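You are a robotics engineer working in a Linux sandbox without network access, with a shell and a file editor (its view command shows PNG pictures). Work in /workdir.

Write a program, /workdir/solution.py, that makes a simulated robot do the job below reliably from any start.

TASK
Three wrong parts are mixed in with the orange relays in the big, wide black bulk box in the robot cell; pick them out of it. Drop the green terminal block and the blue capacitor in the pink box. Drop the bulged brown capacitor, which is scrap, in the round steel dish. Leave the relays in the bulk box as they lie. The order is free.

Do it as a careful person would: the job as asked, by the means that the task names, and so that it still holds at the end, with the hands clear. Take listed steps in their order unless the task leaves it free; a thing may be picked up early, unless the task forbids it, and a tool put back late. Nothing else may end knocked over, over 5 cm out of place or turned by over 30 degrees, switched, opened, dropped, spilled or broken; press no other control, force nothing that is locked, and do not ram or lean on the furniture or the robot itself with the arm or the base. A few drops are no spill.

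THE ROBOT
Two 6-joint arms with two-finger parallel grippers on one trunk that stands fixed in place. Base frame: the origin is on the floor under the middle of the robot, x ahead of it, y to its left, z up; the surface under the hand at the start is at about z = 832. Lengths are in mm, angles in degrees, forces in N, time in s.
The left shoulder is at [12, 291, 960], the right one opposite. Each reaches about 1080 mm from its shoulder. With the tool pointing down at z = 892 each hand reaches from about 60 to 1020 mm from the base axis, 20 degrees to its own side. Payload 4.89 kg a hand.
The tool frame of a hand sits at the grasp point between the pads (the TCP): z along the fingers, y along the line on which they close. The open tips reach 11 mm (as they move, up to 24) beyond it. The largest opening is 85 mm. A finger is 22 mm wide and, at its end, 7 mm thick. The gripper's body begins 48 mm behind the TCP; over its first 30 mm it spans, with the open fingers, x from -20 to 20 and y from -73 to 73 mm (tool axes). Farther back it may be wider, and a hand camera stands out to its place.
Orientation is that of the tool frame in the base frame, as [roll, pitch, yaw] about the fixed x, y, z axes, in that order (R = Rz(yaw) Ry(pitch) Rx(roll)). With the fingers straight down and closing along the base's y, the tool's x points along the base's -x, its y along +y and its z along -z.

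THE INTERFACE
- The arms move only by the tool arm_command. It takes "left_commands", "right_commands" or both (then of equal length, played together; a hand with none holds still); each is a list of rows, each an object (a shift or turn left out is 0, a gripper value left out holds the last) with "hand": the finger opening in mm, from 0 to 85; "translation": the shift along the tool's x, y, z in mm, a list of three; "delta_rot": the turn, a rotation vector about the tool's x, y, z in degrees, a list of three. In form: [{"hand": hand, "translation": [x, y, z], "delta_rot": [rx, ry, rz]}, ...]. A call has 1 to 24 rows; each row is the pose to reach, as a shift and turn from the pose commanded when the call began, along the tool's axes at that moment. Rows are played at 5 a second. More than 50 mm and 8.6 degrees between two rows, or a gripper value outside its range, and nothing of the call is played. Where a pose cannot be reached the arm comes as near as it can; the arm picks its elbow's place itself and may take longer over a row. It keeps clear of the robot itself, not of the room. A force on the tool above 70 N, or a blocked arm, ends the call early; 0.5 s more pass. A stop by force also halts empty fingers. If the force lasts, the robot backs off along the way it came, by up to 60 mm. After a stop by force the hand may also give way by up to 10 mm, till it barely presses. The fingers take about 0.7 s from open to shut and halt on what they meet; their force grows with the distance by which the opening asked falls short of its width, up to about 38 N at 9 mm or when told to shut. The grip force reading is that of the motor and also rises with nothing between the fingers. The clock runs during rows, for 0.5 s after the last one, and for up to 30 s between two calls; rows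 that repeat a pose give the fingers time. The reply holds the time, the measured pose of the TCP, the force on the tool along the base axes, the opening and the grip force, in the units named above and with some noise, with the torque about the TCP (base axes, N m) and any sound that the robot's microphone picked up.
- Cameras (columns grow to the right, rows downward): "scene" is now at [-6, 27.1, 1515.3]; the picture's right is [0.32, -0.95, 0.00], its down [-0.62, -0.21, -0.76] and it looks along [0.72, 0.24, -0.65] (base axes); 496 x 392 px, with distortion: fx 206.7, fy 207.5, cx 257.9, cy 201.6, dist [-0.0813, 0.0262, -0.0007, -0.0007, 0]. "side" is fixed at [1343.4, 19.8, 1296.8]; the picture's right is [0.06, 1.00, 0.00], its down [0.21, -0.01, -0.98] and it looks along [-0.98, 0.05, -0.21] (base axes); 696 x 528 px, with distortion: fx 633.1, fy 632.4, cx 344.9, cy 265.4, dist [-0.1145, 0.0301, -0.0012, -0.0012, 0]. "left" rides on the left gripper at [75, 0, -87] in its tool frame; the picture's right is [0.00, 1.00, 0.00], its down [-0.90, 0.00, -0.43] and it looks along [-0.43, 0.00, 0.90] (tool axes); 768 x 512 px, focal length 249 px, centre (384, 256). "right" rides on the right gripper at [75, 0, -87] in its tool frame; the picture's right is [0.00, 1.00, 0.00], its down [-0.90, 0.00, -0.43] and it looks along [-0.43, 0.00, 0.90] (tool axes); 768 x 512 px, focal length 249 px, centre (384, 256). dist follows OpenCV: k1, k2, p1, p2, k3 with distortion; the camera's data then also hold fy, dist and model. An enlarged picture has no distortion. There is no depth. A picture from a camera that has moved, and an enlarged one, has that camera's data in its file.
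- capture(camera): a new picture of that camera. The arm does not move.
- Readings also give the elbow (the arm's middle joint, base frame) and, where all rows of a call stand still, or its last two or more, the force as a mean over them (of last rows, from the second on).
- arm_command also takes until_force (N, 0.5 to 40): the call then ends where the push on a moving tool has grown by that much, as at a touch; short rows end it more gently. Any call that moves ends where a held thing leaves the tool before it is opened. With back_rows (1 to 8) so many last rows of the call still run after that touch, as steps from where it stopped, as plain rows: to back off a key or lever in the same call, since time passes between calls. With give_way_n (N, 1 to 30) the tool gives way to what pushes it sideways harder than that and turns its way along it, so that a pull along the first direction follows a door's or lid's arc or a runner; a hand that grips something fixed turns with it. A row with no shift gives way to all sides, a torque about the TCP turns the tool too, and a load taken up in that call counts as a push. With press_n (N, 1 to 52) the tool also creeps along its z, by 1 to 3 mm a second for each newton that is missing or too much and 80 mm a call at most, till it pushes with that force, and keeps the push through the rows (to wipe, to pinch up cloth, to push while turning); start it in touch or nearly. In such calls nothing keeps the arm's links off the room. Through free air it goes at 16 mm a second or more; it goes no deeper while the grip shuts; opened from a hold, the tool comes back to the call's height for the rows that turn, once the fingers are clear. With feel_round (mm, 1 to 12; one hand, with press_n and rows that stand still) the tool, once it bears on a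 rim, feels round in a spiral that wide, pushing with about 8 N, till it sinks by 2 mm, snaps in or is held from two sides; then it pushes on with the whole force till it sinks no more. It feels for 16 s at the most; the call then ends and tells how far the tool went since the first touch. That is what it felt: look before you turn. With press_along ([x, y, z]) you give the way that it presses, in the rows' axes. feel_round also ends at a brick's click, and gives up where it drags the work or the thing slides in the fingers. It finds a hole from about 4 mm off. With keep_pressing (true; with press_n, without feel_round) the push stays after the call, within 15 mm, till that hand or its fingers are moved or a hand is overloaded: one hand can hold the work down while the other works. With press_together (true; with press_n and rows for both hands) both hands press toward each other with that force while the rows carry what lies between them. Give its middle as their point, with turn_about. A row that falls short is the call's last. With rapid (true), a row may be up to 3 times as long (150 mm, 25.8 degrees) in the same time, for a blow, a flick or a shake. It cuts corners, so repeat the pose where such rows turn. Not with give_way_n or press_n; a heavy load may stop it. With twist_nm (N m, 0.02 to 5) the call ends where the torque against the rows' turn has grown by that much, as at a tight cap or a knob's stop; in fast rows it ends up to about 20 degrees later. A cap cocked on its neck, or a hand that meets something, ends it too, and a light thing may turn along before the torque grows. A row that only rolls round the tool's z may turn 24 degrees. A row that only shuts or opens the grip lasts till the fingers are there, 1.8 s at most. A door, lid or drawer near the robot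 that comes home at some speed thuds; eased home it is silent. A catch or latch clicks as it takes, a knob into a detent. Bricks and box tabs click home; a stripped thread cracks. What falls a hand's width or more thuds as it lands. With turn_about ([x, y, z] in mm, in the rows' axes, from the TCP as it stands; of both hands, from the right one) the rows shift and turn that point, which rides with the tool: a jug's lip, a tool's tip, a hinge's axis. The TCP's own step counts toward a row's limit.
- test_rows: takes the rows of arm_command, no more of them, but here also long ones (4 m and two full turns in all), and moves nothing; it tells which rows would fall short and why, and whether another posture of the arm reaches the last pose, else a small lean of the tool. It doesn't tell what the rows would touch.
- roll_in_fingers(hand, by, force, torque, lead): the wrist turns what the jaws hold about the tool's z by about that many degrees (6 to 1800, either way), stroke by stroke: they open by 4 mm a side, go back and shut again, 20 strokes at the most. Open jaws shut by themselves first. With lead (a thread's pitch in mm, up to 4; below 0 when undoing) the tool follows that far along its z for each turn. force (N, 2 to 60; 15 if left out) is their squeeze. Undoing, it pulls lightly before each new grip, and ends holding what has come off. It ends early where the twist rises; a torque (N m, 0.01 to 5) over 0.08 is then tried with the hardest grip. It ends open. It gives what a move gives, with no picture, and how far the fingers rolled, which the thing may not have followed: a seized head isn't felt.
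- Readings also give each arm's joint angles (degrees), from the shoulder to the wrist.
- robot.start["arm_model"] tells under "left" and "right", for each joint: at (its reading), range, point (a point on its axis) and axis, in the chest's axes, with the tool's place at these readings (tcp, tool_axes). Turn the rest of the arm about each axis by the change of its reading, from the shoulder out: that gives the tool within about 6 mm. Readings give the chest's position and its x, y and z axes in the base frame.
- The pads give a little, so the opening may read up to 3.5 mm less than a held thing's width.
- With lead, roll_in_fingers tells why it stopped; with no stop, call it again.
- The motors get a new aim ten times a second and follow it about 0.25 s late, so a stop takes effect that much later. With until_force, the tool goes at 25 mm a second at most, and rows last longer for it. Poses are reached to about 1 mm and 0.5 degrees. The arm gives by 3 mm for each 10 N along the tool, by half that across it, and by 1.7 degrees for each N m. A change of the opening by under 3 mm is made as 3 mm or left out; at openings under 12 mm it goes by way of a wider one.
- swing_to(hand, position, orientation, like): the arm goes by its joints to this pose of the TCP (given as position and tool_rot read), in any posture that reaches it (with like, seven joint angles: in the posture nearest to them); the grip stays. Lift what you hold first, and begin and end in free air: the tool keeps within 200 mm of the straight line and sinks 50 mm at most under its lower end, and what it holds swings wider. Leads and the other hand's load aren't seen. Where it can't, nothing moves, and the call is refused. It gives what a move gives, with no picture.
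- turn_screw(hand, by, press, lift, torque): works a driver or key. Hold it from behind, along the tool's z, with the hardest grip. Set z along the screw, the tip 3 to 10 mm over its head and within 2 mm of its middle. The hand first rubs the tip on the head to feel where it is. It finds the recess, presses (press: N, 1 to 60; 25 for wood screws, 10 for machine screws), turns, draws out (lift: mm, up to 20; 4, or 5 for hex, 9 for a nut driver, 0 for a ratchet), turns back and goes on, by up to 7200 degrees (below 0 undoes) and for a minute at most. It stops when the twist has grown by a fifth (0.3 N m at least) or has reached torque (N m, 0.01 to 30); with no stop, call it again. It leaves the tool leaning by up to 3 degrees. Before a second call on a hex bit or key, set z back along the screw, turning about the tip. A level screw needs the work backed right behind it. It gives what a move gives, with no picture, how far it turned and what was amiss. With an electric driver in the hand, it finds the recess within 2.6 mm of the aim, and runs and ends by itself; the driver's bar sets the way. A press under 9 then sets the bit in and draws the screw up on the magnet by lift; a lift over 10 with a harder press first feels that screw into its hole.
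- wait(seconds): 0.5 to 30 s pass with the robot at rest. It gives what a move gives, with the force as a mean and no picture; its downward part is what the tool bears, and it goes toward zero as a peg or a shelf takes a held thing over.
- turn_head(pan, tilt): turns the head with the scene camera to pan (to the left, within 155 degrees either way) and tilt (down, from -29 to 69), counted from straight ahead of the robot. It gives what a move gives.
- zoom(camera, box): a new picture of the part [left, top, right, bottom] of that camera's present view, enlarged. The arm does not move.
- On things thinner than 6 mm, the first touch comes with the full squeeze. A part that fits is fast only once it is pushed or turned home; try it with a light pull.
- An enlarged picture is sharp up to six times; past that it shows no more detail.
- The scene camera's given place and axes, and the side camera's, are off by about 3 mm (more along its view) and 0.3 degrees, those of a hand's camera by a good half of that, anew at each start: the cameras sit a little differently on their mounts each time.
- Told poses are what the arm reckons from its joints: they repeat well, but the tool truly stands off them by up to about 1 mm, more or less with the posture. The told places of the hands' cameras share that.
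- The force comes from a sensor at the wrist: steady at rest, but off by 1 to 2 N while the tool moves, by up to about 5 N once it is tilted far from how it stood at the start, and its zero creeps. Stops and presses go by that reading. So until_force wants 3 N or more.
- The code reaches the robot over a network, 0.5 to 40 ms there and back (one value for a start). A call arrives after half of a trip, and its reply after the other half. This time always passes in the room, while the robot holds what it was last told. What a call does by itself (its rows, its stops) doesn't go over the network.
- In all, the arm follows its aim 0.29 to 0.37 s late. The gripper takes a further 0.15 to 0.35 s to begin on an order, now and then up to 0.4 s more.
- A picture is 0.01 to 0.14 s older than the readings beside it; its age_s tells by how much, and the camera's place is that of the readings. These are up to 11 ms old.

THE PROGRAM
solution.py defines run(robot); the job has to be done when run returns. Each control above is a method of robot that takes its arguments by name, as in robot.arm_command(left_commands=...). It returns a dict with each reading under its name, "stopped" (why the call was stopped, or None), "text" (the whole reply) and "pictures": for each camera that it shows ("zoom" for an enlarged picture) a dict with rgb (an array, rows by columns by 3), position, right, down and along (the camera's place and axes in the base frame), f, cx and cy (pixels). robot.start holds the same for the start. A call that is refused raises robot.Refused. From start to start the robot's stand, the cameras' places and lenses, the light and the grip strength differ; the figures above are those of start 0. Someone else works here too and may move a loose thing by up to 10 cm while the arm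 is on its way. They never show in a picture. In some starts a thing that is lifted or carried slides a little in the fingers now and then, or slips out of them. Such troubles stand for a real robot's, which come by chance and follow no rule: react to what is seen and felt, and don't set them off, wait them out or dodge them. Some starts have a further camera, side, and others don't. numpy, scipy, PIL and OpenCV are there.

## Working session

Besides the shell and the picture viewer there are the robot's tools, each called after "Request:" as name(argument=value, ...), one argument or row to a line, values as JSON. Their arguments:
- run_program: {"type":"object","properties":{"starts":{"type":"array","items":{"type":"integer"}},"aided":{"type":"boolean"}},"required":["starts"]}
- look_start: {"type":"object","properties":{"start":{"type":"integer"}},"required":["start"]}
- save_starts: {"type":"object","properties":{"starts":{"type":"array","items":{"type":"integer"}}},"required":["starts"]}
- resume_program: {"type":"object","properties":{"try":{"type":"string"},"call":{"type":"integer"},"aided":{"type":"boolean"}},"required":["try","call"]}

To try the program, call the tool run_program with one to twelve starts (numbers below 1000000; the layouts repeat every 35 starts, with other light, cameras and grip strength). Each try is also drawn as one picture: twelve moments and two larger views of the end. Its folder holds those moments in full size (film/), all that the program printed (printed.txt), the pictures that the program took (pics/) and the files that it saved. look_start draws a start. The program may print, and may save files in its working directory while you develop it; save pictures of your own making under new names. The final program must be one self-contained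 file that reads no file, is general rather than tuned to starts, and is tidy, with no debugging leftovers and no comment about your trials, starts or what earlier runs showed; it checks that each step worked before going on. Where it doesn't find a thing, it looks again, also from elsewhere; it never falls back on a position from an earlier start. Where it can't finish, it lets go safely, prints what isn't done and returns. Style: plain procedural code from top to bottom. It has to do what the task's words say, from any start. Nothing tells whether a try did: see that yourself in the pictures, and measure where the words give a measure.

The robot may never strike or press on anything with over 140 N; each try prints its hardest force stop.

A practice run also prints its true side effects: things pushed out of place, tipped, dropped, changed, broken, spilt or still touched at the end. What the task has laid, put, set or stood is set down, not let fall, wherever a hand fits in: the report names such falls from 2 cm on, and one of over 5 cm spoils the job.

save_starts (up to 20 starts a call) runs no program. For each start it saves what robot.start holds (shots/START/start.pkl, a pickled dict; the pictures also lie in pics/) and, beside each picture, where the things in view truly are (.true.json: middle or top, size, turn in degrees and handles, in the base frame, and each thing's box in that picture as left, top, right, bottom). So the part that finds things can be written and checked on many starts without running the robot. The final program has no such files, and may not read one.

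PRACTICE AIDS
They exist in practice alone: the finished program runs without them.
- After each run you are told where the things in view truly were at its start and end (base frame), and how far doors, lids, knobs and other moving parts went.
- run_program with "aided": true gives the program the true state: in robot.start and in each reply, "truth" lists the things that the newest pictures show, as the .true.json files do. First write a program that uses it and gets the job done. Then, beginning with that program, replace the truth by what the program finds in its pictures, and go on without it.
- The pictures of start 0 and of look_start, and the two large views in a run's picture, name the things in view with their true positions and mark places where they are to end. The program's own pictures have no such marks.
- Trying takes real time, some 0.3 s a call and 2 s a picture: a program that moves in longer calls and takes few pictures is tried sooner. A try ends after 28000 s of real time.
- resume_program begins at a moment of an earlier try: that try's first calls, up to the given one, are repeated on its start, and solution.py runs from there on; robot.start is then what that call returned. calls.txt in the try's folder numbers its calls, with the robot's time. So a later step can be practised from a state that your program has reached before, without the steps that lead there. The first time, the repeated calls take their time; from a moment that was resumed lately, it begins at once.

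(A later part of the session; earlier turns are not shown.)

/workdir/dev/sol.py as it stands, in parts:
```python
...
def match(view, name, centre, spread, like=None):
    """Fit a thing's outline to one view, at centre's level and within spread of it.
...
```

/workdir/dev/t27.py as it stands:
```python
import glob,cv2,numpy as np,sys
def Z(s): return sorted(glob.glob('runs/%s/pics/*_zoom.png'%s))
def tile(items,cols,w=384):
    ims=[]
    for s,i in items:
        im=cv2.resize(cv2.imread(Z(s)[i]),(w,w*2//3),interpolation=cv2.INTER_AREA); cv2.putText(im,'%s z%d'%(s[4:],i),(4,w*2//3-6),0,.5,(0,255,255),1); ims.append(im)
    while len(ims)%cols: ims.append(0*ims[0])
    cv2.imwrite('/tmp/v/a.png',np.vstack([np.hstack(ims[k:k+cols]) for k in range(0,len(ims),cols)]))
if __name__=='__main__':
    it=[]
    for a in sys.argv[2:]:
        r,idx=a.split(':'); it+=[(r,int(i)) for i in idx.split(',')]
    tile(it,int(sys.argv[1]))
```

View /tmp/v/a.png

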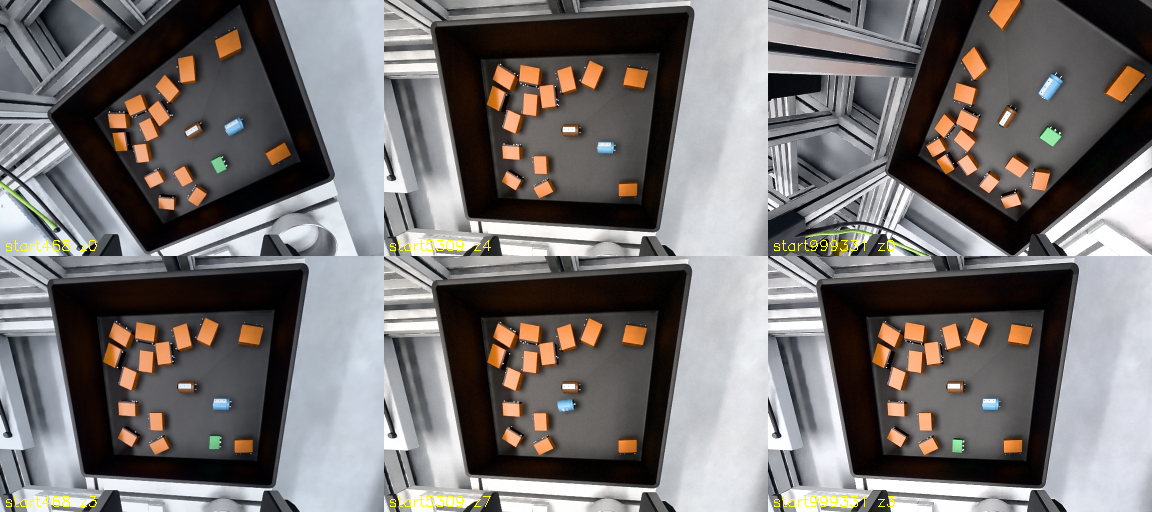

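Request:
run_program(
  starts=[351,704,1057,1410,1762,2114,3501,7004,10507,14010,17512,21014],
)

```text
start 351: the program ran to its end; ended at 161 s after 73 calls; force stops 0; side effects: none; picture: runs/032_start351/film.png
truly, at the start (base frame, mm): green terminal block middle [730.0, -170.0, 946.0], turned 90.0 degrees; pink antistatic box middle [808.0, 128.0, 988.0], turned 90.0 degrees; blue capacitor middle [684.0, -210.0, 949.0], turned 90.0 degrees; bulged brown capacitor middle [739.0, -235.0, 949.0], turned 90.0 degrees; steel dish middle [670.0, 0.0, 969.0], turned 90.0 degrees; orange relay middle [650.0, -305.0, 947.0], turned 171.0 degrees; orange relay middle [645.0, -143.0, 947.0], turned 4.0 degrees; orange relay middle [711.0, -309.0, 947.0], turned -113.0 degrees; black bulk box middle [750.0, -225.0, 978.0], turned 90.0 degrees; orange relay middle [748.0, -302.0, 947.0], turned -75.0 degrees; orange relay middle [773.0, -282.0, 947.0], turned 96.0 degrees; orange relay middle [801.0, -309.0, 947.0], turned -11.0 degrees; orange relay middle [804.0, -271.0, 947.0], turned -98.0 degrees; orange relay middle [793.0, -180.0, 947.0], turned -89.0 degrees; orange relay middle [789.0, -140.0, 947.0], turned -152.0 degrees
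truly, at the end (base frame, mm): green terminal block middle [832.0, 127.0, 971.0], turned 2.0 degrees; pink antistatic box middle [808.0, 128.0, 988.0], turned 90.0 degrees; blue capacitor middle [797.0, 123.0, 977.0], turned -92.0 degrees; bulged brown capacitor middle [682.0, 0.0, 957.0], turned -91.0 degrees; steel dish middle [670.0, 0.0, 969.0], turned 90.0 degrees; orange relay middle [789.0, -140.0, 947.0], turned -152.0 degrees; orange relay middle [646.0, -143.0, 947.0], turned 4.0 degrees; orange relay middle [844.0, -153.0, 947.0], turned 148.0 degrees; narrow white tray middle [920.0, 50.0, 953.0], turned 89.0 degrees; orange relay middle [793.0, -180.0, 947.0], turned -89.0 degrees; black bulk box middle [750.0, -225.0, 978.0], turned 90.0 degrees; orange relay middle [840.0, -201.0, 947.0], turned 177.0 degrees; orange relay middle [835.0, -247.0, 947.0], turned -112.0 degrees; orange relay middle [804.0, -271.0, 947.0], turned -98.0 degrees; orange relay middle [774.0, -282.0, 947.0], turned 96.0 degrees; orange relay middle [855.0, -279.0, 947.0], turned 64.0 degrees
All three parts are sorted.

start 704: the program ran to its end; ended at 160 s after 73 calls; force stops 0; side effects: none; picture: runs/032_start704/film.png
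truly, at the start (base frame, mm): green terminal block middle [730.0, -170.0, 946.0], turned 90.0 degrees; pink antistatic box middle [808.0, 128.0, 988.0], turned 90.0 degrees; blue capacitor middle [684.0, -210.0, 949.0], turned 90.0 degrees; bulged brown capacitor middle [739.0, -235.0, 949.0], turned 90.0 degrees; steel dish middle [670.0, 0.0, 969.0], turned 90.0 degrees
truly, at the end (base frame, mm): green terminal block middle [834.0, 129.0, 971.0], turned 0.0 degrees; pink antistatic box middle [808.0, 128.0, 988.0], turned 90.0 degrees; blue capacitor middle [802.0, 128.0, 976.0], turned -87.0 degrees; bulged brown capacitor middle [687.0, -2.0, 957.0], turned -91.0 degrees; steel dish middle [670.0, 0.0, 969.0], turned 90.0 degrees; orange relay middle [789.0, -140.0, 947.0], turned -152.0 degrees; orange relay middle [646.0, -143.0, 947.0], turned 4.0 degrees; narrow white tray middle [920.0, 50.0, 953.0], turned 90.0 degrees; orange relay middle [844.0, -153.0, 947.0], turned 148.0 degrees; orange relay middle [793.0, -180.0, 947.0], turned -89.0 degrees; black bulk box middle [750.0, -225.0, 978.0], turned 90.0 degrees; orange relay middle [840.0, -201.0, 947.0], turned 177.0 degrees; orange relay middle [835.0, -247.0, 947.0], turned -112.0 degrees; orange relay middle [804.0, -271.0, 947.0], turned -98.0 degrees; orange relay middle [774.0, -282.0, 947.0], turned 96.0 degrees; orange relay middle [855.0, -279.0, 947.0], turned 64.0 degrees
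All three parts are sorted.

start 1057: the program ran to its end; ended at 156 s after 73 calls; force stops 0; side effects: none; picture: runs/032_start1057/film.png
truly, at the start (base frame, mm): green terminal block middle [730.0, -170.0, 946.0], turned 90.0 degrees; pink antistatic box middle [808.0, 128.0, 988.0], turned 90.0 degrees; blue capacitor middle [684.0, -210.0, 949.0], turned 90.0 degrees; bulged brown capacitor middle [739.0, -235.0, 949.0], turned 90.0 degrees; steel dish middle [670.0, 0.0, 969.0], turned 90.0 degrees; orange relay middle [645.0, -143.0, 947.0], turned 4.0 degrees; orange relay middle [711.0, -309.0, 947.0], turned -113.0 degrees; black bulk box middle [750.0, -225.0, 978.0], turned 90.0 degrees
truly, at the end (base frame, mm): green terminal block middle [824.0, 130.0, 972.0], turned 1.0 degrees; pink antistatic box middle [808.0, 128.0, 988.0], turned 90.0 degrees; blue capacitor middle [796.0, 124.0, 977.0], turned -92.0 degrees; bulged brown capacitor middle [679.0, 4.0, 957.0], turned -91.0 degrees; steel dish middle [670.0, 0.0, 969.0], turned 90.0 degrees; orange relay middle [789.0, -140.0, 947.0], turned -152.0 degrees; orange relay middle [646.0, -143.0, 947.0], turned 4.0 degrees; narrow white tray middle [920.0, 50.0, 953.0], turned 90.0 degrees; orange relay middle [844.0, -153.0, 947.0], turned 148.0 degrees; orange relay middle [793.0, -181.0, 947.0], turned -89.0 degrees; black bulk box middle [750.0, -225.0, 978.0], turned 90.0 degrees; orange relay middle [840.0, -201.0, 947.0], turned 177.0 degrees; orange relay middle [835.0, -247.0, 947.0], turned -112.0 degrees; orange relay middle [804.0, -271.0, 947.0], turned -98.0 degrees; orange relay middle [774.0, -282.0, 947.0], turned 96.0 degrees; orange relay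 middle [855.0, -279.0, 947.0], turned 64.0 degrees
All three parts are sorted.

start 1410: the program ran to its end; ended at 201 s after 97 calls; force stops 0; side effects: none; picture: runs/032_start1410/film.png
truly, at the start (base frame, mm): green terminal block middle [730.0, -170.0, 946.0], turned 90.0 degrees; pink antistatic box middle [808.0, 128.0, 988.0], turned 90.0 degrees; blue capacitor middle [684.0, -210.0, 949.0], turned 90.0 degrees; bulged brown capacitor middle [739.0, -235.0, 949.0], turned 90.0 degrees; steel dish middle [670.0, 0.0, 969.0], turned 90.0 degrees; orange relay middle [646.0, -142.0, 947.0], turned 4.0 degrees; orange relay middle [650.0, -304.0, 947.0], turned 171.0 degrees
truly, at the end (base frame, mm): green terminal block middle [816.0, 128.0, 973.0], turned -180.0 degrees; pink antistatic box middle [808.0, 128.0, 988.0], turned 90.0 degrees; blue capacitor middle [794.0, 128.0, 984.0], turned -98.0 degrees; bulged brown capacitor middle [678.0, -1.0, 957.0], turned -90.0 degrees; steel dish middle [670.0, 0.0, 969.0], turned 90.0 degrees; orange relay middle [789.0, -139.0, 947.0], turned -152.0 degrees; orange relay middle [646.0, -142.0, 947.0], turned 4.0 degrees; orange relay middle [844.0, -152.0, 947.0], turned 148.0 degrees; narrow white tray middle [920.0, 50.0, 953.0], turned 90.0 degrees; orange relay middle [793.0, -180.0, 947.0], turned -89.0 degrees; black bulk box middle [750.0, -225.0, 978.0], turned 90.0 degrees; orange relay middle [840.0, -201.0, 947.0], turned 177.0 degrees; orange relay middle [835.0, -247.0, 947.0], turned -112.0 degrees; orange relay middle [804.0, -271.0, 947.0], turned -98.0 degrees; orange relay middle [774.0, -282.0, 947.0], turned 96.0 degrees; orange relay middle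 [855.0, -279.0, 947.0], turned 64.0 degrees
All three parts are sorted.

start 1762: the program ran to its end; ended at 164 s after 73 calls; force stops 0; side effects: none; picture: runs/032_start1762/film.png
truly, at the start (base frame, mm): green terminal block middle [730.0, -170.0, 946.0], turned 90.0 degrees; pink antistatic box middle [808.0, 128.0, 988.0], turned 90.0 degrees; blue capacitor middle [684.0, -210.0, 949.0], turned 90.0 degrees; bulged brown capacitor middle [739.0, -235.0, 949.0], turned 90.0 degrees; steel dish middle [670.0, 0.0, 969.0], turned 90.0 degrees; orange relay middle [646.0, -142.0, 947.0], turned 4.0 degrees; orange relay middle [650.0, -304.0, 947.0], turned 171.0 degrees; orange relay middle [711.0, -308.0, 947.0], turned -113.0 degrees
truly, at the end (base frame, mm): green terminal block middle [834.0, 130.0, 971.0], turned 0.0 degrees; pink antistatic box middle [808.0, 128.0, 988.0], turned 90.0 degrees; blue capacitor middle [796.0, 130.0, 977.0], turned -88.0 degrees; bulged brown capacitor middle [672.0, 2.0, 957.0], turned -90.0 degrees; steel dish middle [670.0, 0.0, 969.0], turned 90.0 degrees; orange relay middle [789.0, -139.0, 947.0], turned -152.0 degrees; orange relay middle [646.0, -142.0, 947.0], turned 4.0 degrees; narrow white tray middle [920.0, 50.0, 953.0], turned 90.0 degrees; orange relay middle [844.0, -153.0, 947.0], turned 148.0 degrees; orange relay middle [793.0, -180.0, 947.0], turned -89.0 degrees; black bulk box middle [751.0, -225.0, 978.0], turned 90.0 degrees; orange relay middle [841.0, -201.0, 947.0], turned 177.0 degrees; orange relay middle [836.0, -247.0, 947.0], turned -112.0 degrees; orange relay middle [805.0, -271.0, 947.0], turned -98.0 degrees; orange relay middle [774.0, -282.0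, 947.0], turned 96.0 degrees; orange relay middle [856.0, -279.0, 947.0], turned 64.0 degrees
All three parts are sorted.

start 2114: the program ran to its end; ended at 200 s after 97 calls; force stops 0; side effects: none; picture: runs/032_start2114/film.png
truly, at the start (base frame, mm): green terminal block middle [730.0, -170.0, 946.0], turned 90.0 degrees; pink antistatic box middle [808.0, 128.0, 988.0], turned 90.0 degrees; blue capacitor middle [684.0, -210.0, 949.0], turned 90.0 degrees; bulged brown capacitor middle [739.0, -235.0, 949.0], turned 90.0 degrees; steel dish middle [670.0, 0.0, 969.0], turned 90.0 degrees
truly, at the end (base frame, mm): green terminal block middle [822.0, 128.0, 972.0], turned -179.0 degrees; pink antistatic box middle [808.0, 128.0, 988.0], turned 90.0 degrees; blue capacitor middle [797.0, 128.0, 977.0], turned -87.0 degrees; bulged brown capacitor middle [674.0, 1.0, 957.0], turned -90.0 degrees; steel dish middle [670.0, 0.0, 969.0], turned 90.0 degrees; orange relay middle [789.0, -140.0, 947.0], turned -152.0 degrees; narrow white tray middle [920.0, 50.0, 953.0], turned 90.0 degrees; orange relay middle [844.0, -153.0, 947.0], turned 148.0 degrees; orange relay middle [793.0, -180.0, 947.0], turned -89.0 degrees; black bulk box middle [750.0, -225.0, 978.0], turned 90.0 degrees; orange relay middle [840.0, -201.0, 947.0], turned 177.0 degrees; orange relay middle [835.0, -247.0, 947.0], turned -112.0 degrees; orange relay middle [804.0, -271.0, 947.0], turned -98.0 degrees; orange relay middle [774.0, -282.0, 947.0], turned 96.0 degrees; orange relay middle [855.0, -279.0, 947.0], turned 64.0 degrees; orange relay middle [748.0, -302.0, 947.0], turned -75.0 degrees
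All three parts are sorted.

start 3501: the program ran to its end; ended at 297 s after 144 calls; force stops 0; side effects: none; picture: runs/032_start3501/film.png
truly, at the start (base frame, mm): green terminal block middle [730.0, -170.0, 946.0], turned 90.0 degrees; pink antistatic box middle [808.0, 128.0, 988.0], turned 90.0 degrees; blue capacitor middle [684.0, -210.0, 949.0], turned 90.0 degrees; bulged brown capacitor middle [739.0, -235.0, 949.0], turned 90.0 degrees; steel dish middle [670.0, 0.0, 969.0], turned 90.0 degrees; orange relay middle [650.0, -305.0, 947.0], turned 171.0 degrees
truly, at the end (base frame, mm): green terminal block middle [827.0, 127.0, 971.0], turned 90.0 degrees; pink antistatic box middle [808.0, 128.0, 988.0], turned 90.0 degrees; blue capacitor middle [798.0, 90.0, 976.0], turned 83.0 degrees; bulged brown capacitor middle [683.0, -1.0, 957.0], turned -90.0 degrees; steel dish middle [670.0, 0.0, 969.0], turned 90.0 degrees; orange relay middle [789.0, -140.0, 947.0], turned -152.0 degrees; orange relay middle [646.0, -143.0, 947.0], turned 4.0 degrees; narrow white tray middle [918.0, 48.0, 953.0], turned 90.0 degrees; orange relay middle [844.0, -153.0, 947.0], turned 148.0 degrees; orange relay middle [793.0, -180.0, 947.0], turned -89.0 degrees; black bulk box middle [750.0, -225.0, 978.0], turned 90.0 degrees; orange relay middle [840.0, -201.0, 947.0], turned 177.0 degrees; orange relay middle [835.0, -247.0, 947.0], turned -112.0 degrees; orange relay middle [804.0, -271.0, 947.0], turned -98.0 degrees; orange relay middle [774.0, -282.0, 947.0], turned 96.0 degrees; orange relay middle [855.0, -279.0, 947.0], turned 64.0 degrees
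All three parts are sorted.

start 7004: the program ran to its end; ended at 166 s after 73 calls; force stops 0; side effects: none; picture: runs/032_start7004/film.png
truly, at the start (base frame, mm): green terminal block middle [730.0, -170.0, 946.0], turned 90.0 degrees; pink antistatic box middle [808.0, 128.0, 988.0], turned 90.0 degrees; blue capacitor middle [684.0, -210.0, 949.0], turned 90.0 degrees; bulged brown capacitor middle [739.0, -235.0, 949.0], turned 90.0 degrees; steel dish middle [670.0, 0.0, 969.0], turned 90.0 degrees
truly, at the end (base frame, mm): green terminal block middle [831.0, 129.0, 971.0], turned 1.0 degrees; pink antistatic box middle [808.0, 128.0, 988.0], turned 90.0 degrees; blue capacitor middle [797.0, 130.0, 977.0], turned -90.0 degrees; bulged brown capacitor middle [680.0, 6.0, 957.0], turned -87.0 degrees; steel dish middle [670.0, 0.0, 969.0], turned 90.0 degrees; orange relay middle [789.0, -140.0, 947.0], turned -152.0 degrees; narrow white tray middle [920.0, 50.0, 953.0], turned 90.0 degrees; orange relay middle [844.0, -153.0, 947.0], turned 148.0 degrees; orange relay middle [793.0, -180.0, 947.0], turned -89.0 degrees; black bulk box middle [750.0, -225.0, 978.0], turned 90.0 degrees; orange relay middle [840.0, -201.0, 947.0], turned 177.0 degrees; orange relay middle [835.0, -247.0, 947.0], turned -112.0 degrees; orange relay middle [804.0, -271.0, 947.0], turned -98.0 degrees; orange relay middle [774.0, -282.0, 947.0], turned 96.0 degrees; orange relay middle [855.0, -279.0, 947.0], turned 64.0 degrees; orange relay middle [748.0, -302.0, 947.0], turned -75.0 degrees
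All three parts are sorted.

start 10507: the program ran to its end; ended at 162 s after 73 calls; force stops 0; side effects: none; picture: runs/032_start10507/film.png
truly, at the start (base frame, mm): green terminal block middle [730.0, -170.0, 946.0], turned 90.0 degrees; pink antistatic box middle [808.0, 128.0, 988.0], turned 90.0 degrees; blue capacitor middle [684.0, -210.0, 949.0], turned 90.0 degrees; bulged brown capacitor middle [739.0, -235.0, 949.0], turned 90.0 degrees; steel dish middle [670.0, 0.0, 969.0], turned 90.0 degrees; orange relay middle [650.0, -305.0, 947.0], turned 171.0 degrees; orange relay middle [645.0, -143.0, 947.0], turned 4.0 degrees; orange relay middle [711.0, -309.0, 947.0], turned -113.0 degrees; orange relay middle [748.0, -302.0, 947.0], turned -75.0 degrees; black bulk box middle [750.0, -225.0, 978.0], turned 90.0 degrees; orange relay middle [773.0, -282.0, 947.0], turned 96.0 degrees; orange relay middle [801.0, -309.0, 947.0], turned -11.0 degrees; orange relay middle [804.0, -271.0, 947.0], turned -98.0 degrees; orange relay middle [793.0, -180.0, 947.0], turned -89.0 degrees
truly, at the end (base frame, mm): green terminal block middle [834.0, 129.0, 971.0], turned 1.0 degrees; pink antistatic box middle [808.0, 128.0, 988.0], turned 90.0 degrees; blue capacitor middle [798.0, 127.0, 977.0], turned -87.0 degrees; bulged brown capacitor middle [674.0, -4.0, 957.0], turned -91.0 degrees; steel dish middle [670.0, 0.0, 969.0], turned 90.0 degrees; orange relay middle [789.0, -140.0, 947.0], turned -152.0 degrees; orange relay middle [646.0, -143.0, 947.0], turned 4.0 degrees; narrow white tray middle [920.0, 50.0, 953.0], turned 90.0 degrees; orange relay middle [844.0, -153.0, 947.0], turned 148.0 degrees; orange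 relay middle [793.0, -180.0, 947.0], turned -89.0 degrees; black bulk box middle [751.0, -225.0, 978.0], turned 90.0 degrees; orange relay middle [841.0, -201.0, 947.0], turned 177.0 degrees; orange relay middle [836.0, -247.0, 947.0], turned -112.0 degrees; orange relay middle [805.0, -271.0, 947.0], turned -98.0 degrees; orange relay middle [774.0, -282.0, 947.0], turned 96.0 degrees; orange relay middle [856.0, -279.0, 947.0], turned 64.0 degrees
All three parts are sorted.

start 14010: the program ran to its end; ended at 180 s after 86 calls; force stops 0; side effects: none; picture: runs/032_start14010/film.png
truly, at the start (base frame, mm): green terminal block middle [730.0, -170.0, 946.0], turned 90.0 degrees; pink antistatic box middle [808.0, 128.0, 988.0], turned 90.0 degrees; blue capacitor middle [684.0, -210.0, 949.0], turned 90.0 degrees; bulged brown capacitor middle [739.0, -235.0, 949.0], turned 90.0 degrees; steel dish middle [670.0, 0.0, 969.0], turned 90.0 degrees; orange relay middle [646.0, -142.0, 947.0], turned 4.0 degrees; orange relay middle [650.0, -304.0, 947.0], turned 171.0 degrees; orange relay middle [711.0, -308.0, 947.0], turned -113.0 degrees; black bulk box middle [750.0, -225.0, 978.0], turned 90.0 degrees
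truly, at the end (base frame, mm): green terminal block middle [836.0, 127.0, 970.0], turned -2.0 degrees; pink antistatic box middle [808.0, 128.0, 988.0], turned 90.0 degrees; blue capacitor middle [779.0, 127.0, 979.0], turned 111.0 degrees; bulged brown capacitor middle [682.0, -1.0, 957.0], turned -88.0 degrees; steel dish middle [670.0, 0.0, 969.0], turned 90.0 degrees; orange relay middle [789.0, -139.0, 947.0], turned -152.0 degrees; orange relay middle [646.0, -142.0, 947.0], turned 4.0 degrees; orange relay middle [844.0, -152.0, 947.0], turned 148.0 degrees; narrow white tray middle [920.0, 50.0, 953.0], turned 90.0 degrees; orange relay middle [793.0, -180.0, 947.0], turned -89.0 degrees; black bulk box middle [750.0, -225.0, 978.0], turned 90.0 degrees; orange relay middle [840.0, -201.0, 947.0], turned 177.0 degrees; orange relay middle [836.0, -247.0, 947.0], turned -112.0 degrees; orange relay middle [804.0, -271.0, 947.0], turned -98.0 degrees; orange relay middle [774.0, -282.0, 947.0], turned 96.0 degrees; orange relay middle [855.0, -279.0, 947.0], turned 64.0 degrees
All three parts are sorted.

start 17512: the program ran to its end; ended at 164 s after 73 calls; force stops 0; side effects: none; picture: runs/032_start17512/film.png
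truly, at the start (base frame, mm): green terminal block middle [730.0, -170.0, 946.0], turned 90.0 degrees; pink antistatic box middle [808.0, 128.0, 988.0], turned 90.0 degrees; blue capacitor middle [684.0, -210.0, 949.0], turned 90.0 degrees; bulged brown capacitor middle [739.0, -235.0, 949.0], turned 90.0 degrees; steel dish middle [670.0, 0.0, 969.0], turned 90.0 degrees
truly, at the end (base frame, mm): green terminal block middle [838.0, 127.0, 970.0], turned 5.0 degrees; pink antistatic box middle [808.0, 128.0, 988.0], turned 90.0 degrees; blue capacitor middle [801.0, 126.0, 976.0], turned -88.0 degrees; bulged brown capacitor middle [692.0, 0.0, 957.0], turned -89.0 degrees; steel dish middle [670.0, 0.0, 969.0], turned 90.0 degrees; orange relay middle [789.0, -140.0, 947.0], turned -152.0 degrees; orange relay middle [646.0, -143.0, 947.0], turned 4.0 degrees; narrow white tray middle [920.0, 50.0, 953.0], turned 90.0 degrees; orange relay middle [844.0, -153.0, 947.0], turned 148.0 degrees; orange relay middle [793.0, -180.0, 947.0], turned -89.0 degrees; black bulk box middle [750.0, -225.0, 978.0], turned 90.0 degrees; orange relay middle [840.0, -201.0, 947.0], turned 177.0 degrees; orange relay middle [835.0, -247.0, 947.0], turned -112.0 degrees; orange relay middle [804.0, -271.0, 947.0], turned -98.0 degrees; orange relay middle [774.0, -282.0, 947.0], turned 96.0 degrees; orange relay middle [855.0, -279.0, 947.0], turned 64.0 degrees
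All three parts are sorted.

start 21014: the program ran to its end; ended at 163 s after 73 calls; force stops 0; side effects: none; picture: runs/032_start21014/film.png
truly, at the start (base frame, mm): green terminal block middle [730.0, -170.0, 946.0], turned 90.0 degrees; pink antistatic box middle [808.0, 128.0, 988.0], turned 90.0 degrees; blue capacitor middle [684.0, -210.0, 949.0], turned 90.0 degrees; bulged brown capacitor middle [739.0, -235.0, 949.0], turned 90.0 degrees; steel dish middle [670.0, 0.0, 969.0], turned 90.0 degrees; orange relay middle [650.0, -305.0, 947.0], turned 171.0 degrees; orange relay middle [645.0, -143.0, 947.0], turned 4.0 degrees; orange relay middle [711.0, -309.0, 947.0], turned -113.0 degrees; black bulk box middle [750.0, -225.0, 978.0], turned 90.0 degrees; orange relay middle [748.0, -302.0, 947.0], turned -75.0 degrees; orange relay middle [773.0, -282.0, 947.0], turned 96.0 degrees; orange relay middle [801.0, -309.0, 947.0], turned -11.0 degrees; orange relay middle [804.0, -271.0, 947.0], turned -98.0 degrees; orange relay middle [793.0, -180.0, 947.0], turned -89.0 degrees
truly, at the end (base frame, mm): green terminal block middle [836.0, 126.0, 970.0], turned 5.0 degrees; pink antistatic box middle [808.0, 128.0, 988.0], turned 90.0 degrees; blue capacitor middle [798.0, 126.0, 977.0], turned -88.0 degrees; bulged brown capacitor middle [678.0, -1.0, 957.0], turned -89.0 degrees; steel dish middle [670.0, 0.0, 969.0], turned 90.0 degrees; orange relay middle [789.0, -140.0, 947.0], turned -152.0 degrees; orange relay middle [646.0, -143.0, 947.0], turned 4.0 degrees; orange relay middle [844.0, -153.0, 947.0], turned 148.0 degrees; narrow white tray middle [920.0, 50.0, 953.0], turned 90.0 degrees; orange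 relay middle [793.0, -180.0, 947.0], turned -89.0 degrees; black bulk box middle [750.0, -225.0, 978.0], turned 90.0 degrees; orange relay middle [840.0, -201.0, 947.0], turned 177.0 degrees; orange relay middle [835.0, -247.0, 947.0], turned -112.0 degrees; orange relay middle [804.0, -271.0, 947.0], turned -98.0 degrees; orange relay middle [774.0, -282.0, 947.0], turned 96.0 degrees; orange relay middle [855.0, -279.0, 947.0], turned 64.0 degrees
All three parts are sorted.
```

```bash
cd /workdir; for s in 1410 2114 3501 14010; do echo == $s; awk '{print $4}' runs/032_start$s/calls.txt | sed 's/arm_command/a/;s/capture/c/;s/zoom/Z/' | tr -d '\n'; echo; done; n=$(ls runs/032_start3501/pics/*_zoom.png | wc -l); echo $n; python - <<E
import sys; sys.path.insert(0,'dev')
import t27
t27.tile([('032_start3501',i) for i in range($n)],6,w=300)
E
```

```text
== 1410
aaacacaZaZaZaacaaZaZaZaacaaaaaZaZaZaaacaaaaacaaaaaZaZaZaZaaacaaaaaacaaaaaZaZaZaZaaacaaaaaacaaaaaZ
== 2114
aaacacaZaZaZaacaaZaZaZaacaaaaaZaZaZaaacaaaaacaaaaaZaZaZaZaaacaaaaaacaaaaaZaZaZaZaaacaaaaaacaaaaaZ
== 3501
aaacacaZaZaZaacaaaaaaZaZaZaZaZaZaZaaacaaaaaaZaZaZaZaacaaaaaaZaZaZaZaacaaaaaaZaZaZaZaacaaaaacaaaaaZaZaZaZaaacaaaaaacaaaaaZaZaZaZaaacaaaaaacaaaaaZ
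== 14010
aaacacaZaZaZaacaaaaacaaaaaZaZaZaZaaacaaaaaZaZaZaaacaaaaacaaaaaZaZaZaZaaacaaaaaacaaaaaZ
31
```

View /tmp/v/a.png

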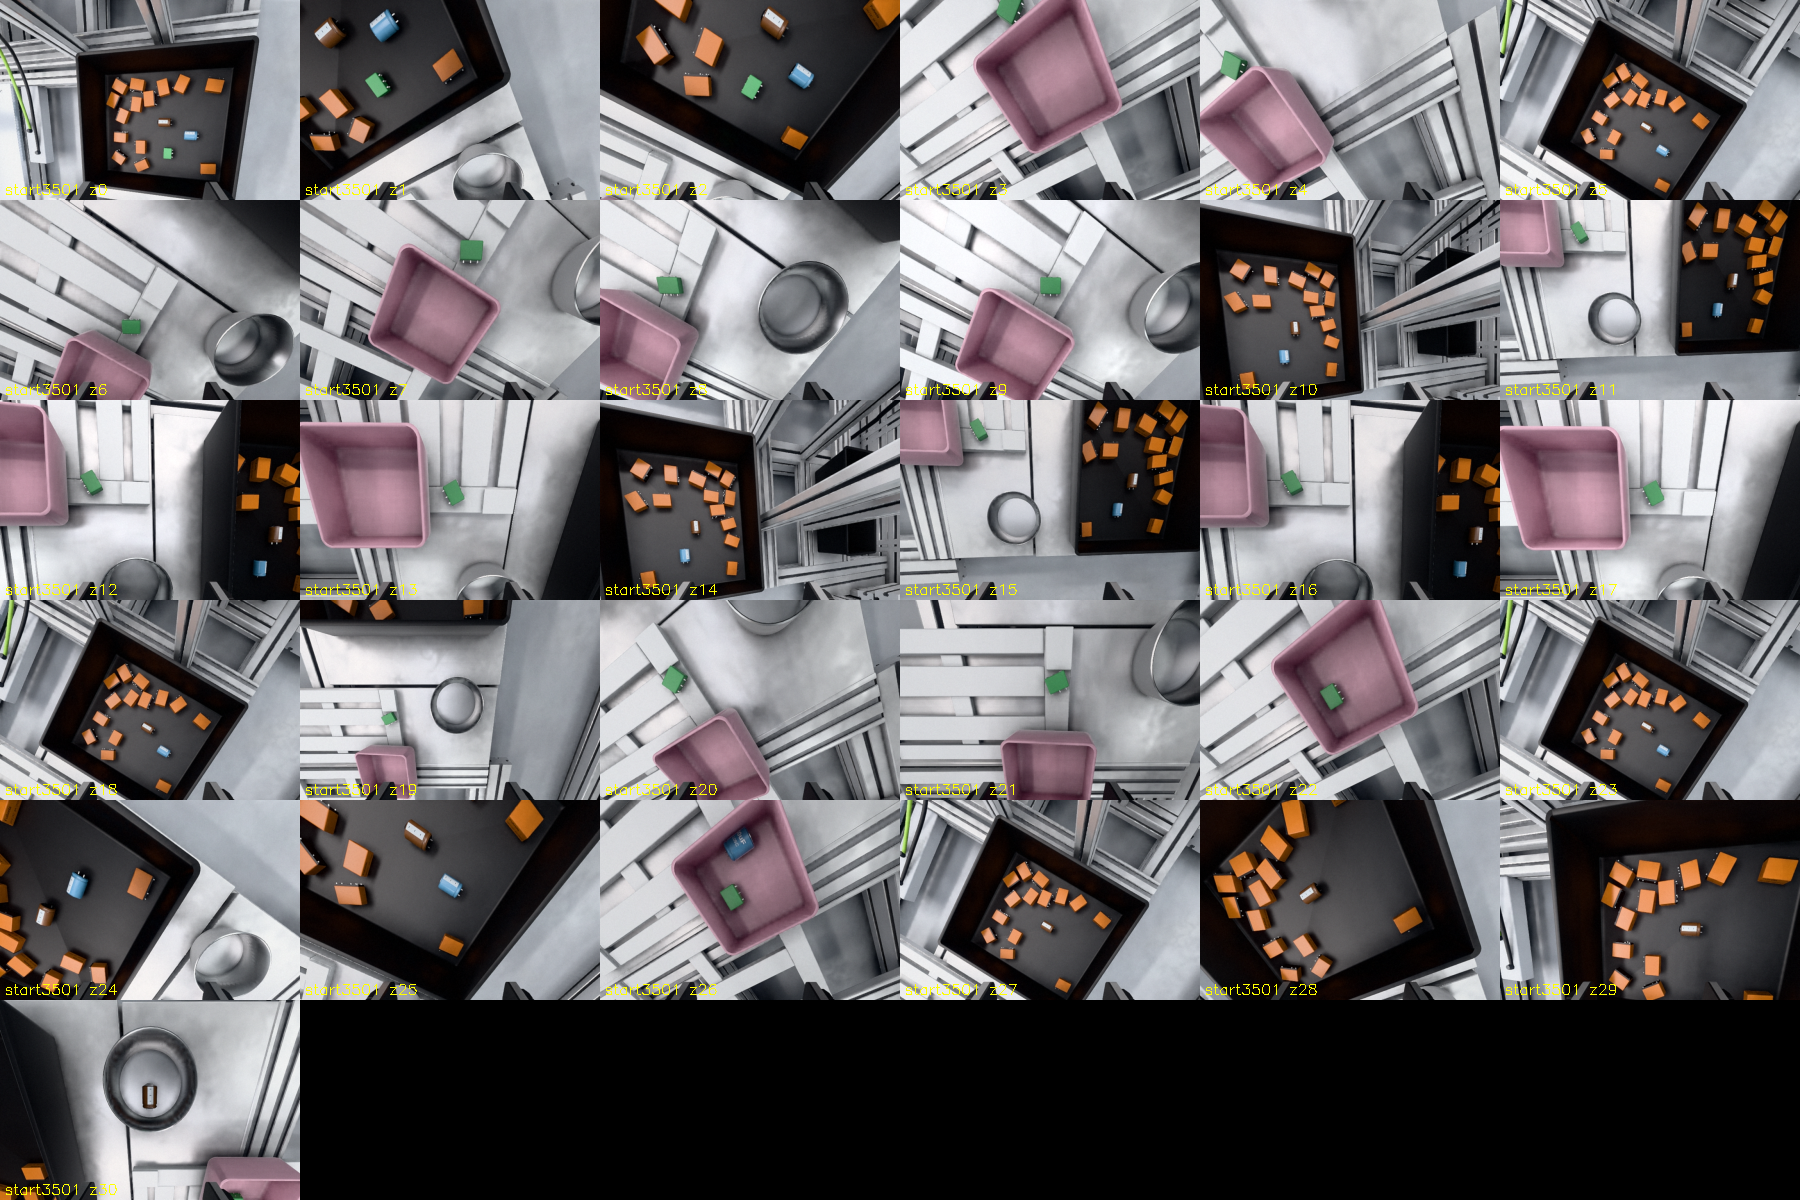

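```bash
cd /workdir; python dev/t27.py 4 032_start1410:0,3,6,13 032_start2114:0,3,6,13 032_start14010:4,7,9,10; ls runs/032_start14010/pics/*.png | xargs -n1 basename | tr '\n' ' '
```

```text
000_left.png 000_right.png 000_scene.png 000_side.png 005_left.png 008_left.png 011_zoom.png 013_zoom.png 016_zoom.png 020_left.png 027_left.png 035_zoom.png 038_zoom.png 040_zoom.png 043_zoom.png 049_left.png 056_zoom.png 059_zoom.png 061_zoom.png 066_left.png 074_left.png 081_zoom.png 084_zoom.png 086_zoom.png 088_zoom.png 094_left.png 102_left.png 109_zoom.png 
```

View /tmp/v/a.png

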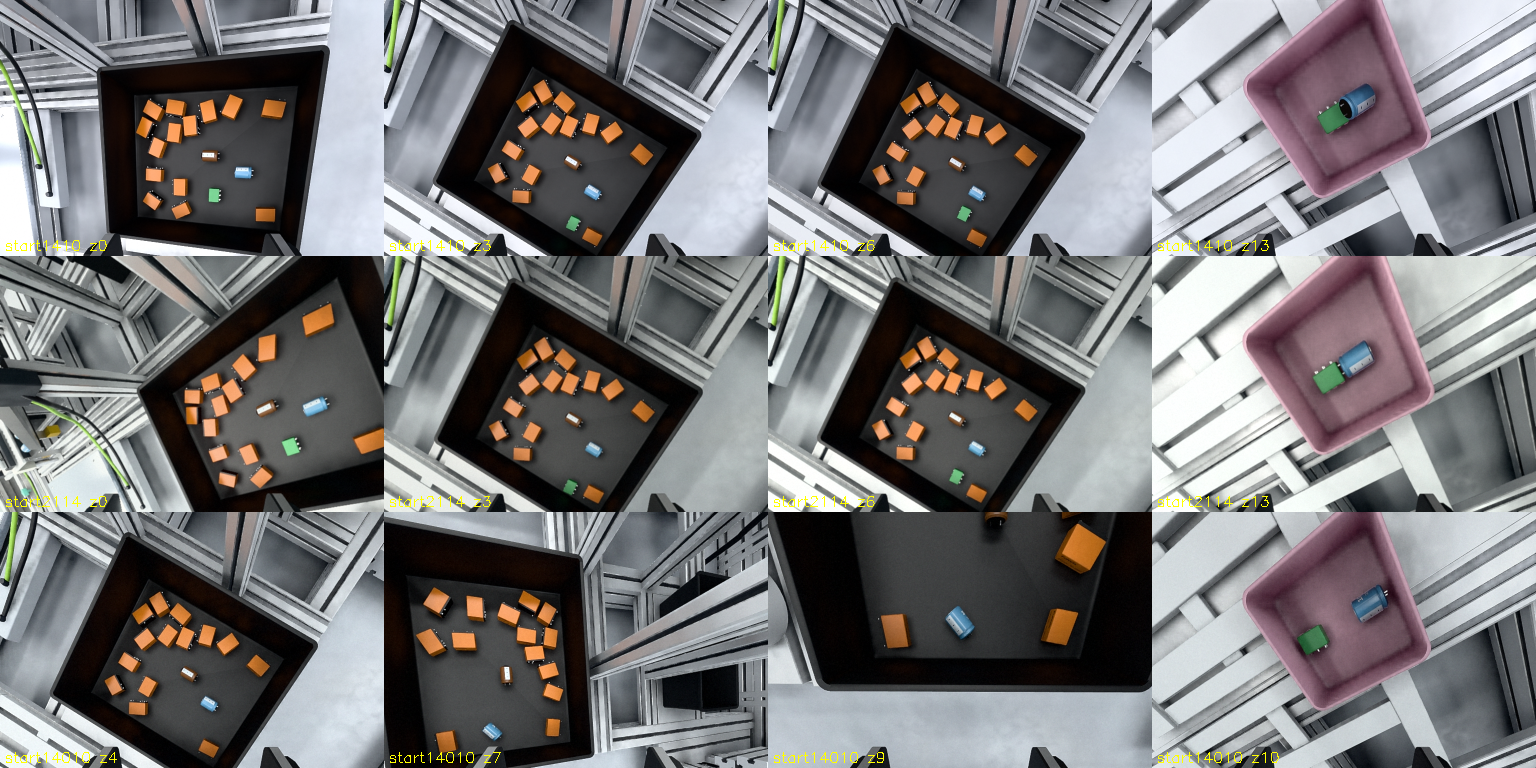

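```bash
cd /workdir; python - <<'E'
import cv2,numpy as np
d='runs/032_start14010/pics/'
ims=[cv2.resize(cv2.imread(d+n),(450,300),interpolation=cv2.INTER_AREA) for n in ('040_zoom.png','043_zoom.png','049_left.png','056_zoom.png')]
cv2.imwrite('/tmp/v/a.png',np.vstack([np.hstack(ims[:2]),np.hstack(ims[2:])]))
E
sed -n 28,46p runs/032_start14010/calls.txt | tr '\n' ';'; echo; cmp solution.py runs/032_start14010/solution.py && echo same; python -m py_compile solution.py && echo compiles
```

```text
28 62.6 s arm_command;29 62.6 s zoom;30 67.2 s arm_command;31 67.2 s zoom;32 70.6 s arm_command;33 70.6 s zoom;34 76.9 s arm_command;35 81.7 s arm_command;36 85.5 s arm_command;37 85.5 s capture;38 88.0 s arm_command;39 88.9 s arm_command;40 90.7 s arm_command;41 92.3 s arm_command;42 94.1 s arm_command;43 94.1 s zoom;44 97.1 s arm_command;45 97.1 s zoom;46 98.8 s arm_command;
same
compiles
```

View /tmp/v/a.png

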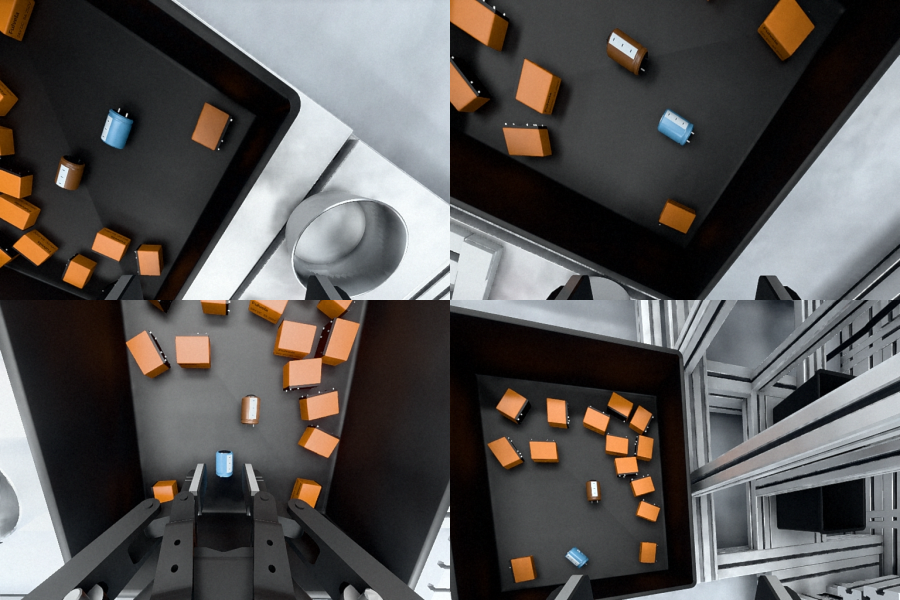

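```bash
cd /workdir; python - <<'E'
import cv2,numpy as np,glob,os,re
ims=[]
for r in ['031_start2764','031_start40404','032_start1410','032_start2114','032_start3501']:
    calls=[l.split()[3] for l in open(f'runs/{r}/calls.txt')]
    s=''.join({'arm_command':'a','capture':'c','zoom':'Z'}[c] for c in calls)
    caps=[f for f in sorted(glob.glob(f'runs/{r}/pics/*_left.png')) if '000_' not in f]
    idx=[i for i,ch in enumerate(s) if ch=='c']
    for k,i in enumerate(idx):
        m=re.match(r'c(a+)Z',s[i:])
        prev=s[:i].rstrip('a')
        if m and len(m.group(1))>=4 and prev.endswith('Z'):
            im=cv2.resize(cv2.imread(caps[k]),(360,240),interpolation=cv2.INTER_AREA)
            cv2.putText(im,f'{r[9:]} call {i+1} +{len(m.group(1))}',(4,16),0,.55,(0,255,255),2); ims.append(im)
while len(ims)%4: ims.append(0*ims[0])
cv2.imwrite('/tmp/v/a.png',np.vstack([np.hstack(ims[k:k+4]) for k in range(0,len(ims),4)]))
E
```

```text
(no output)
```

View /tmp/v/a.png

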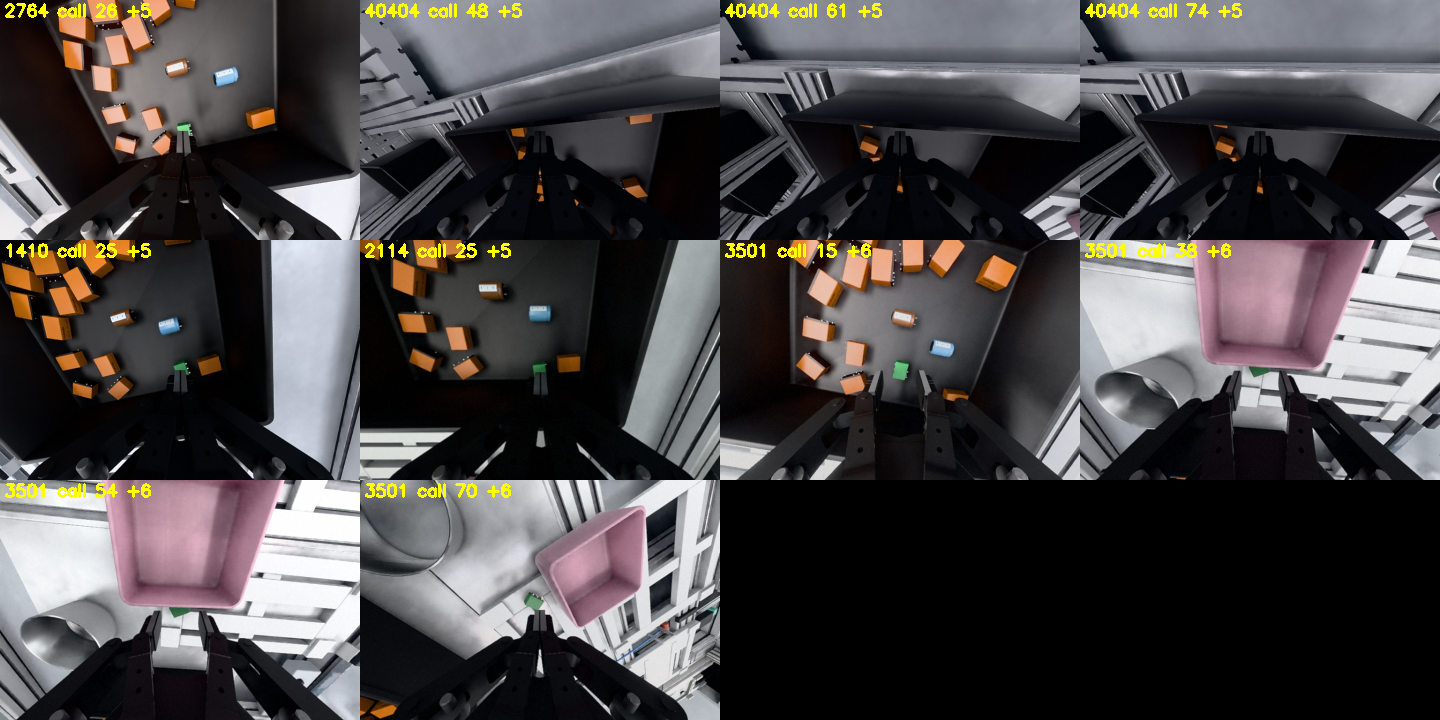

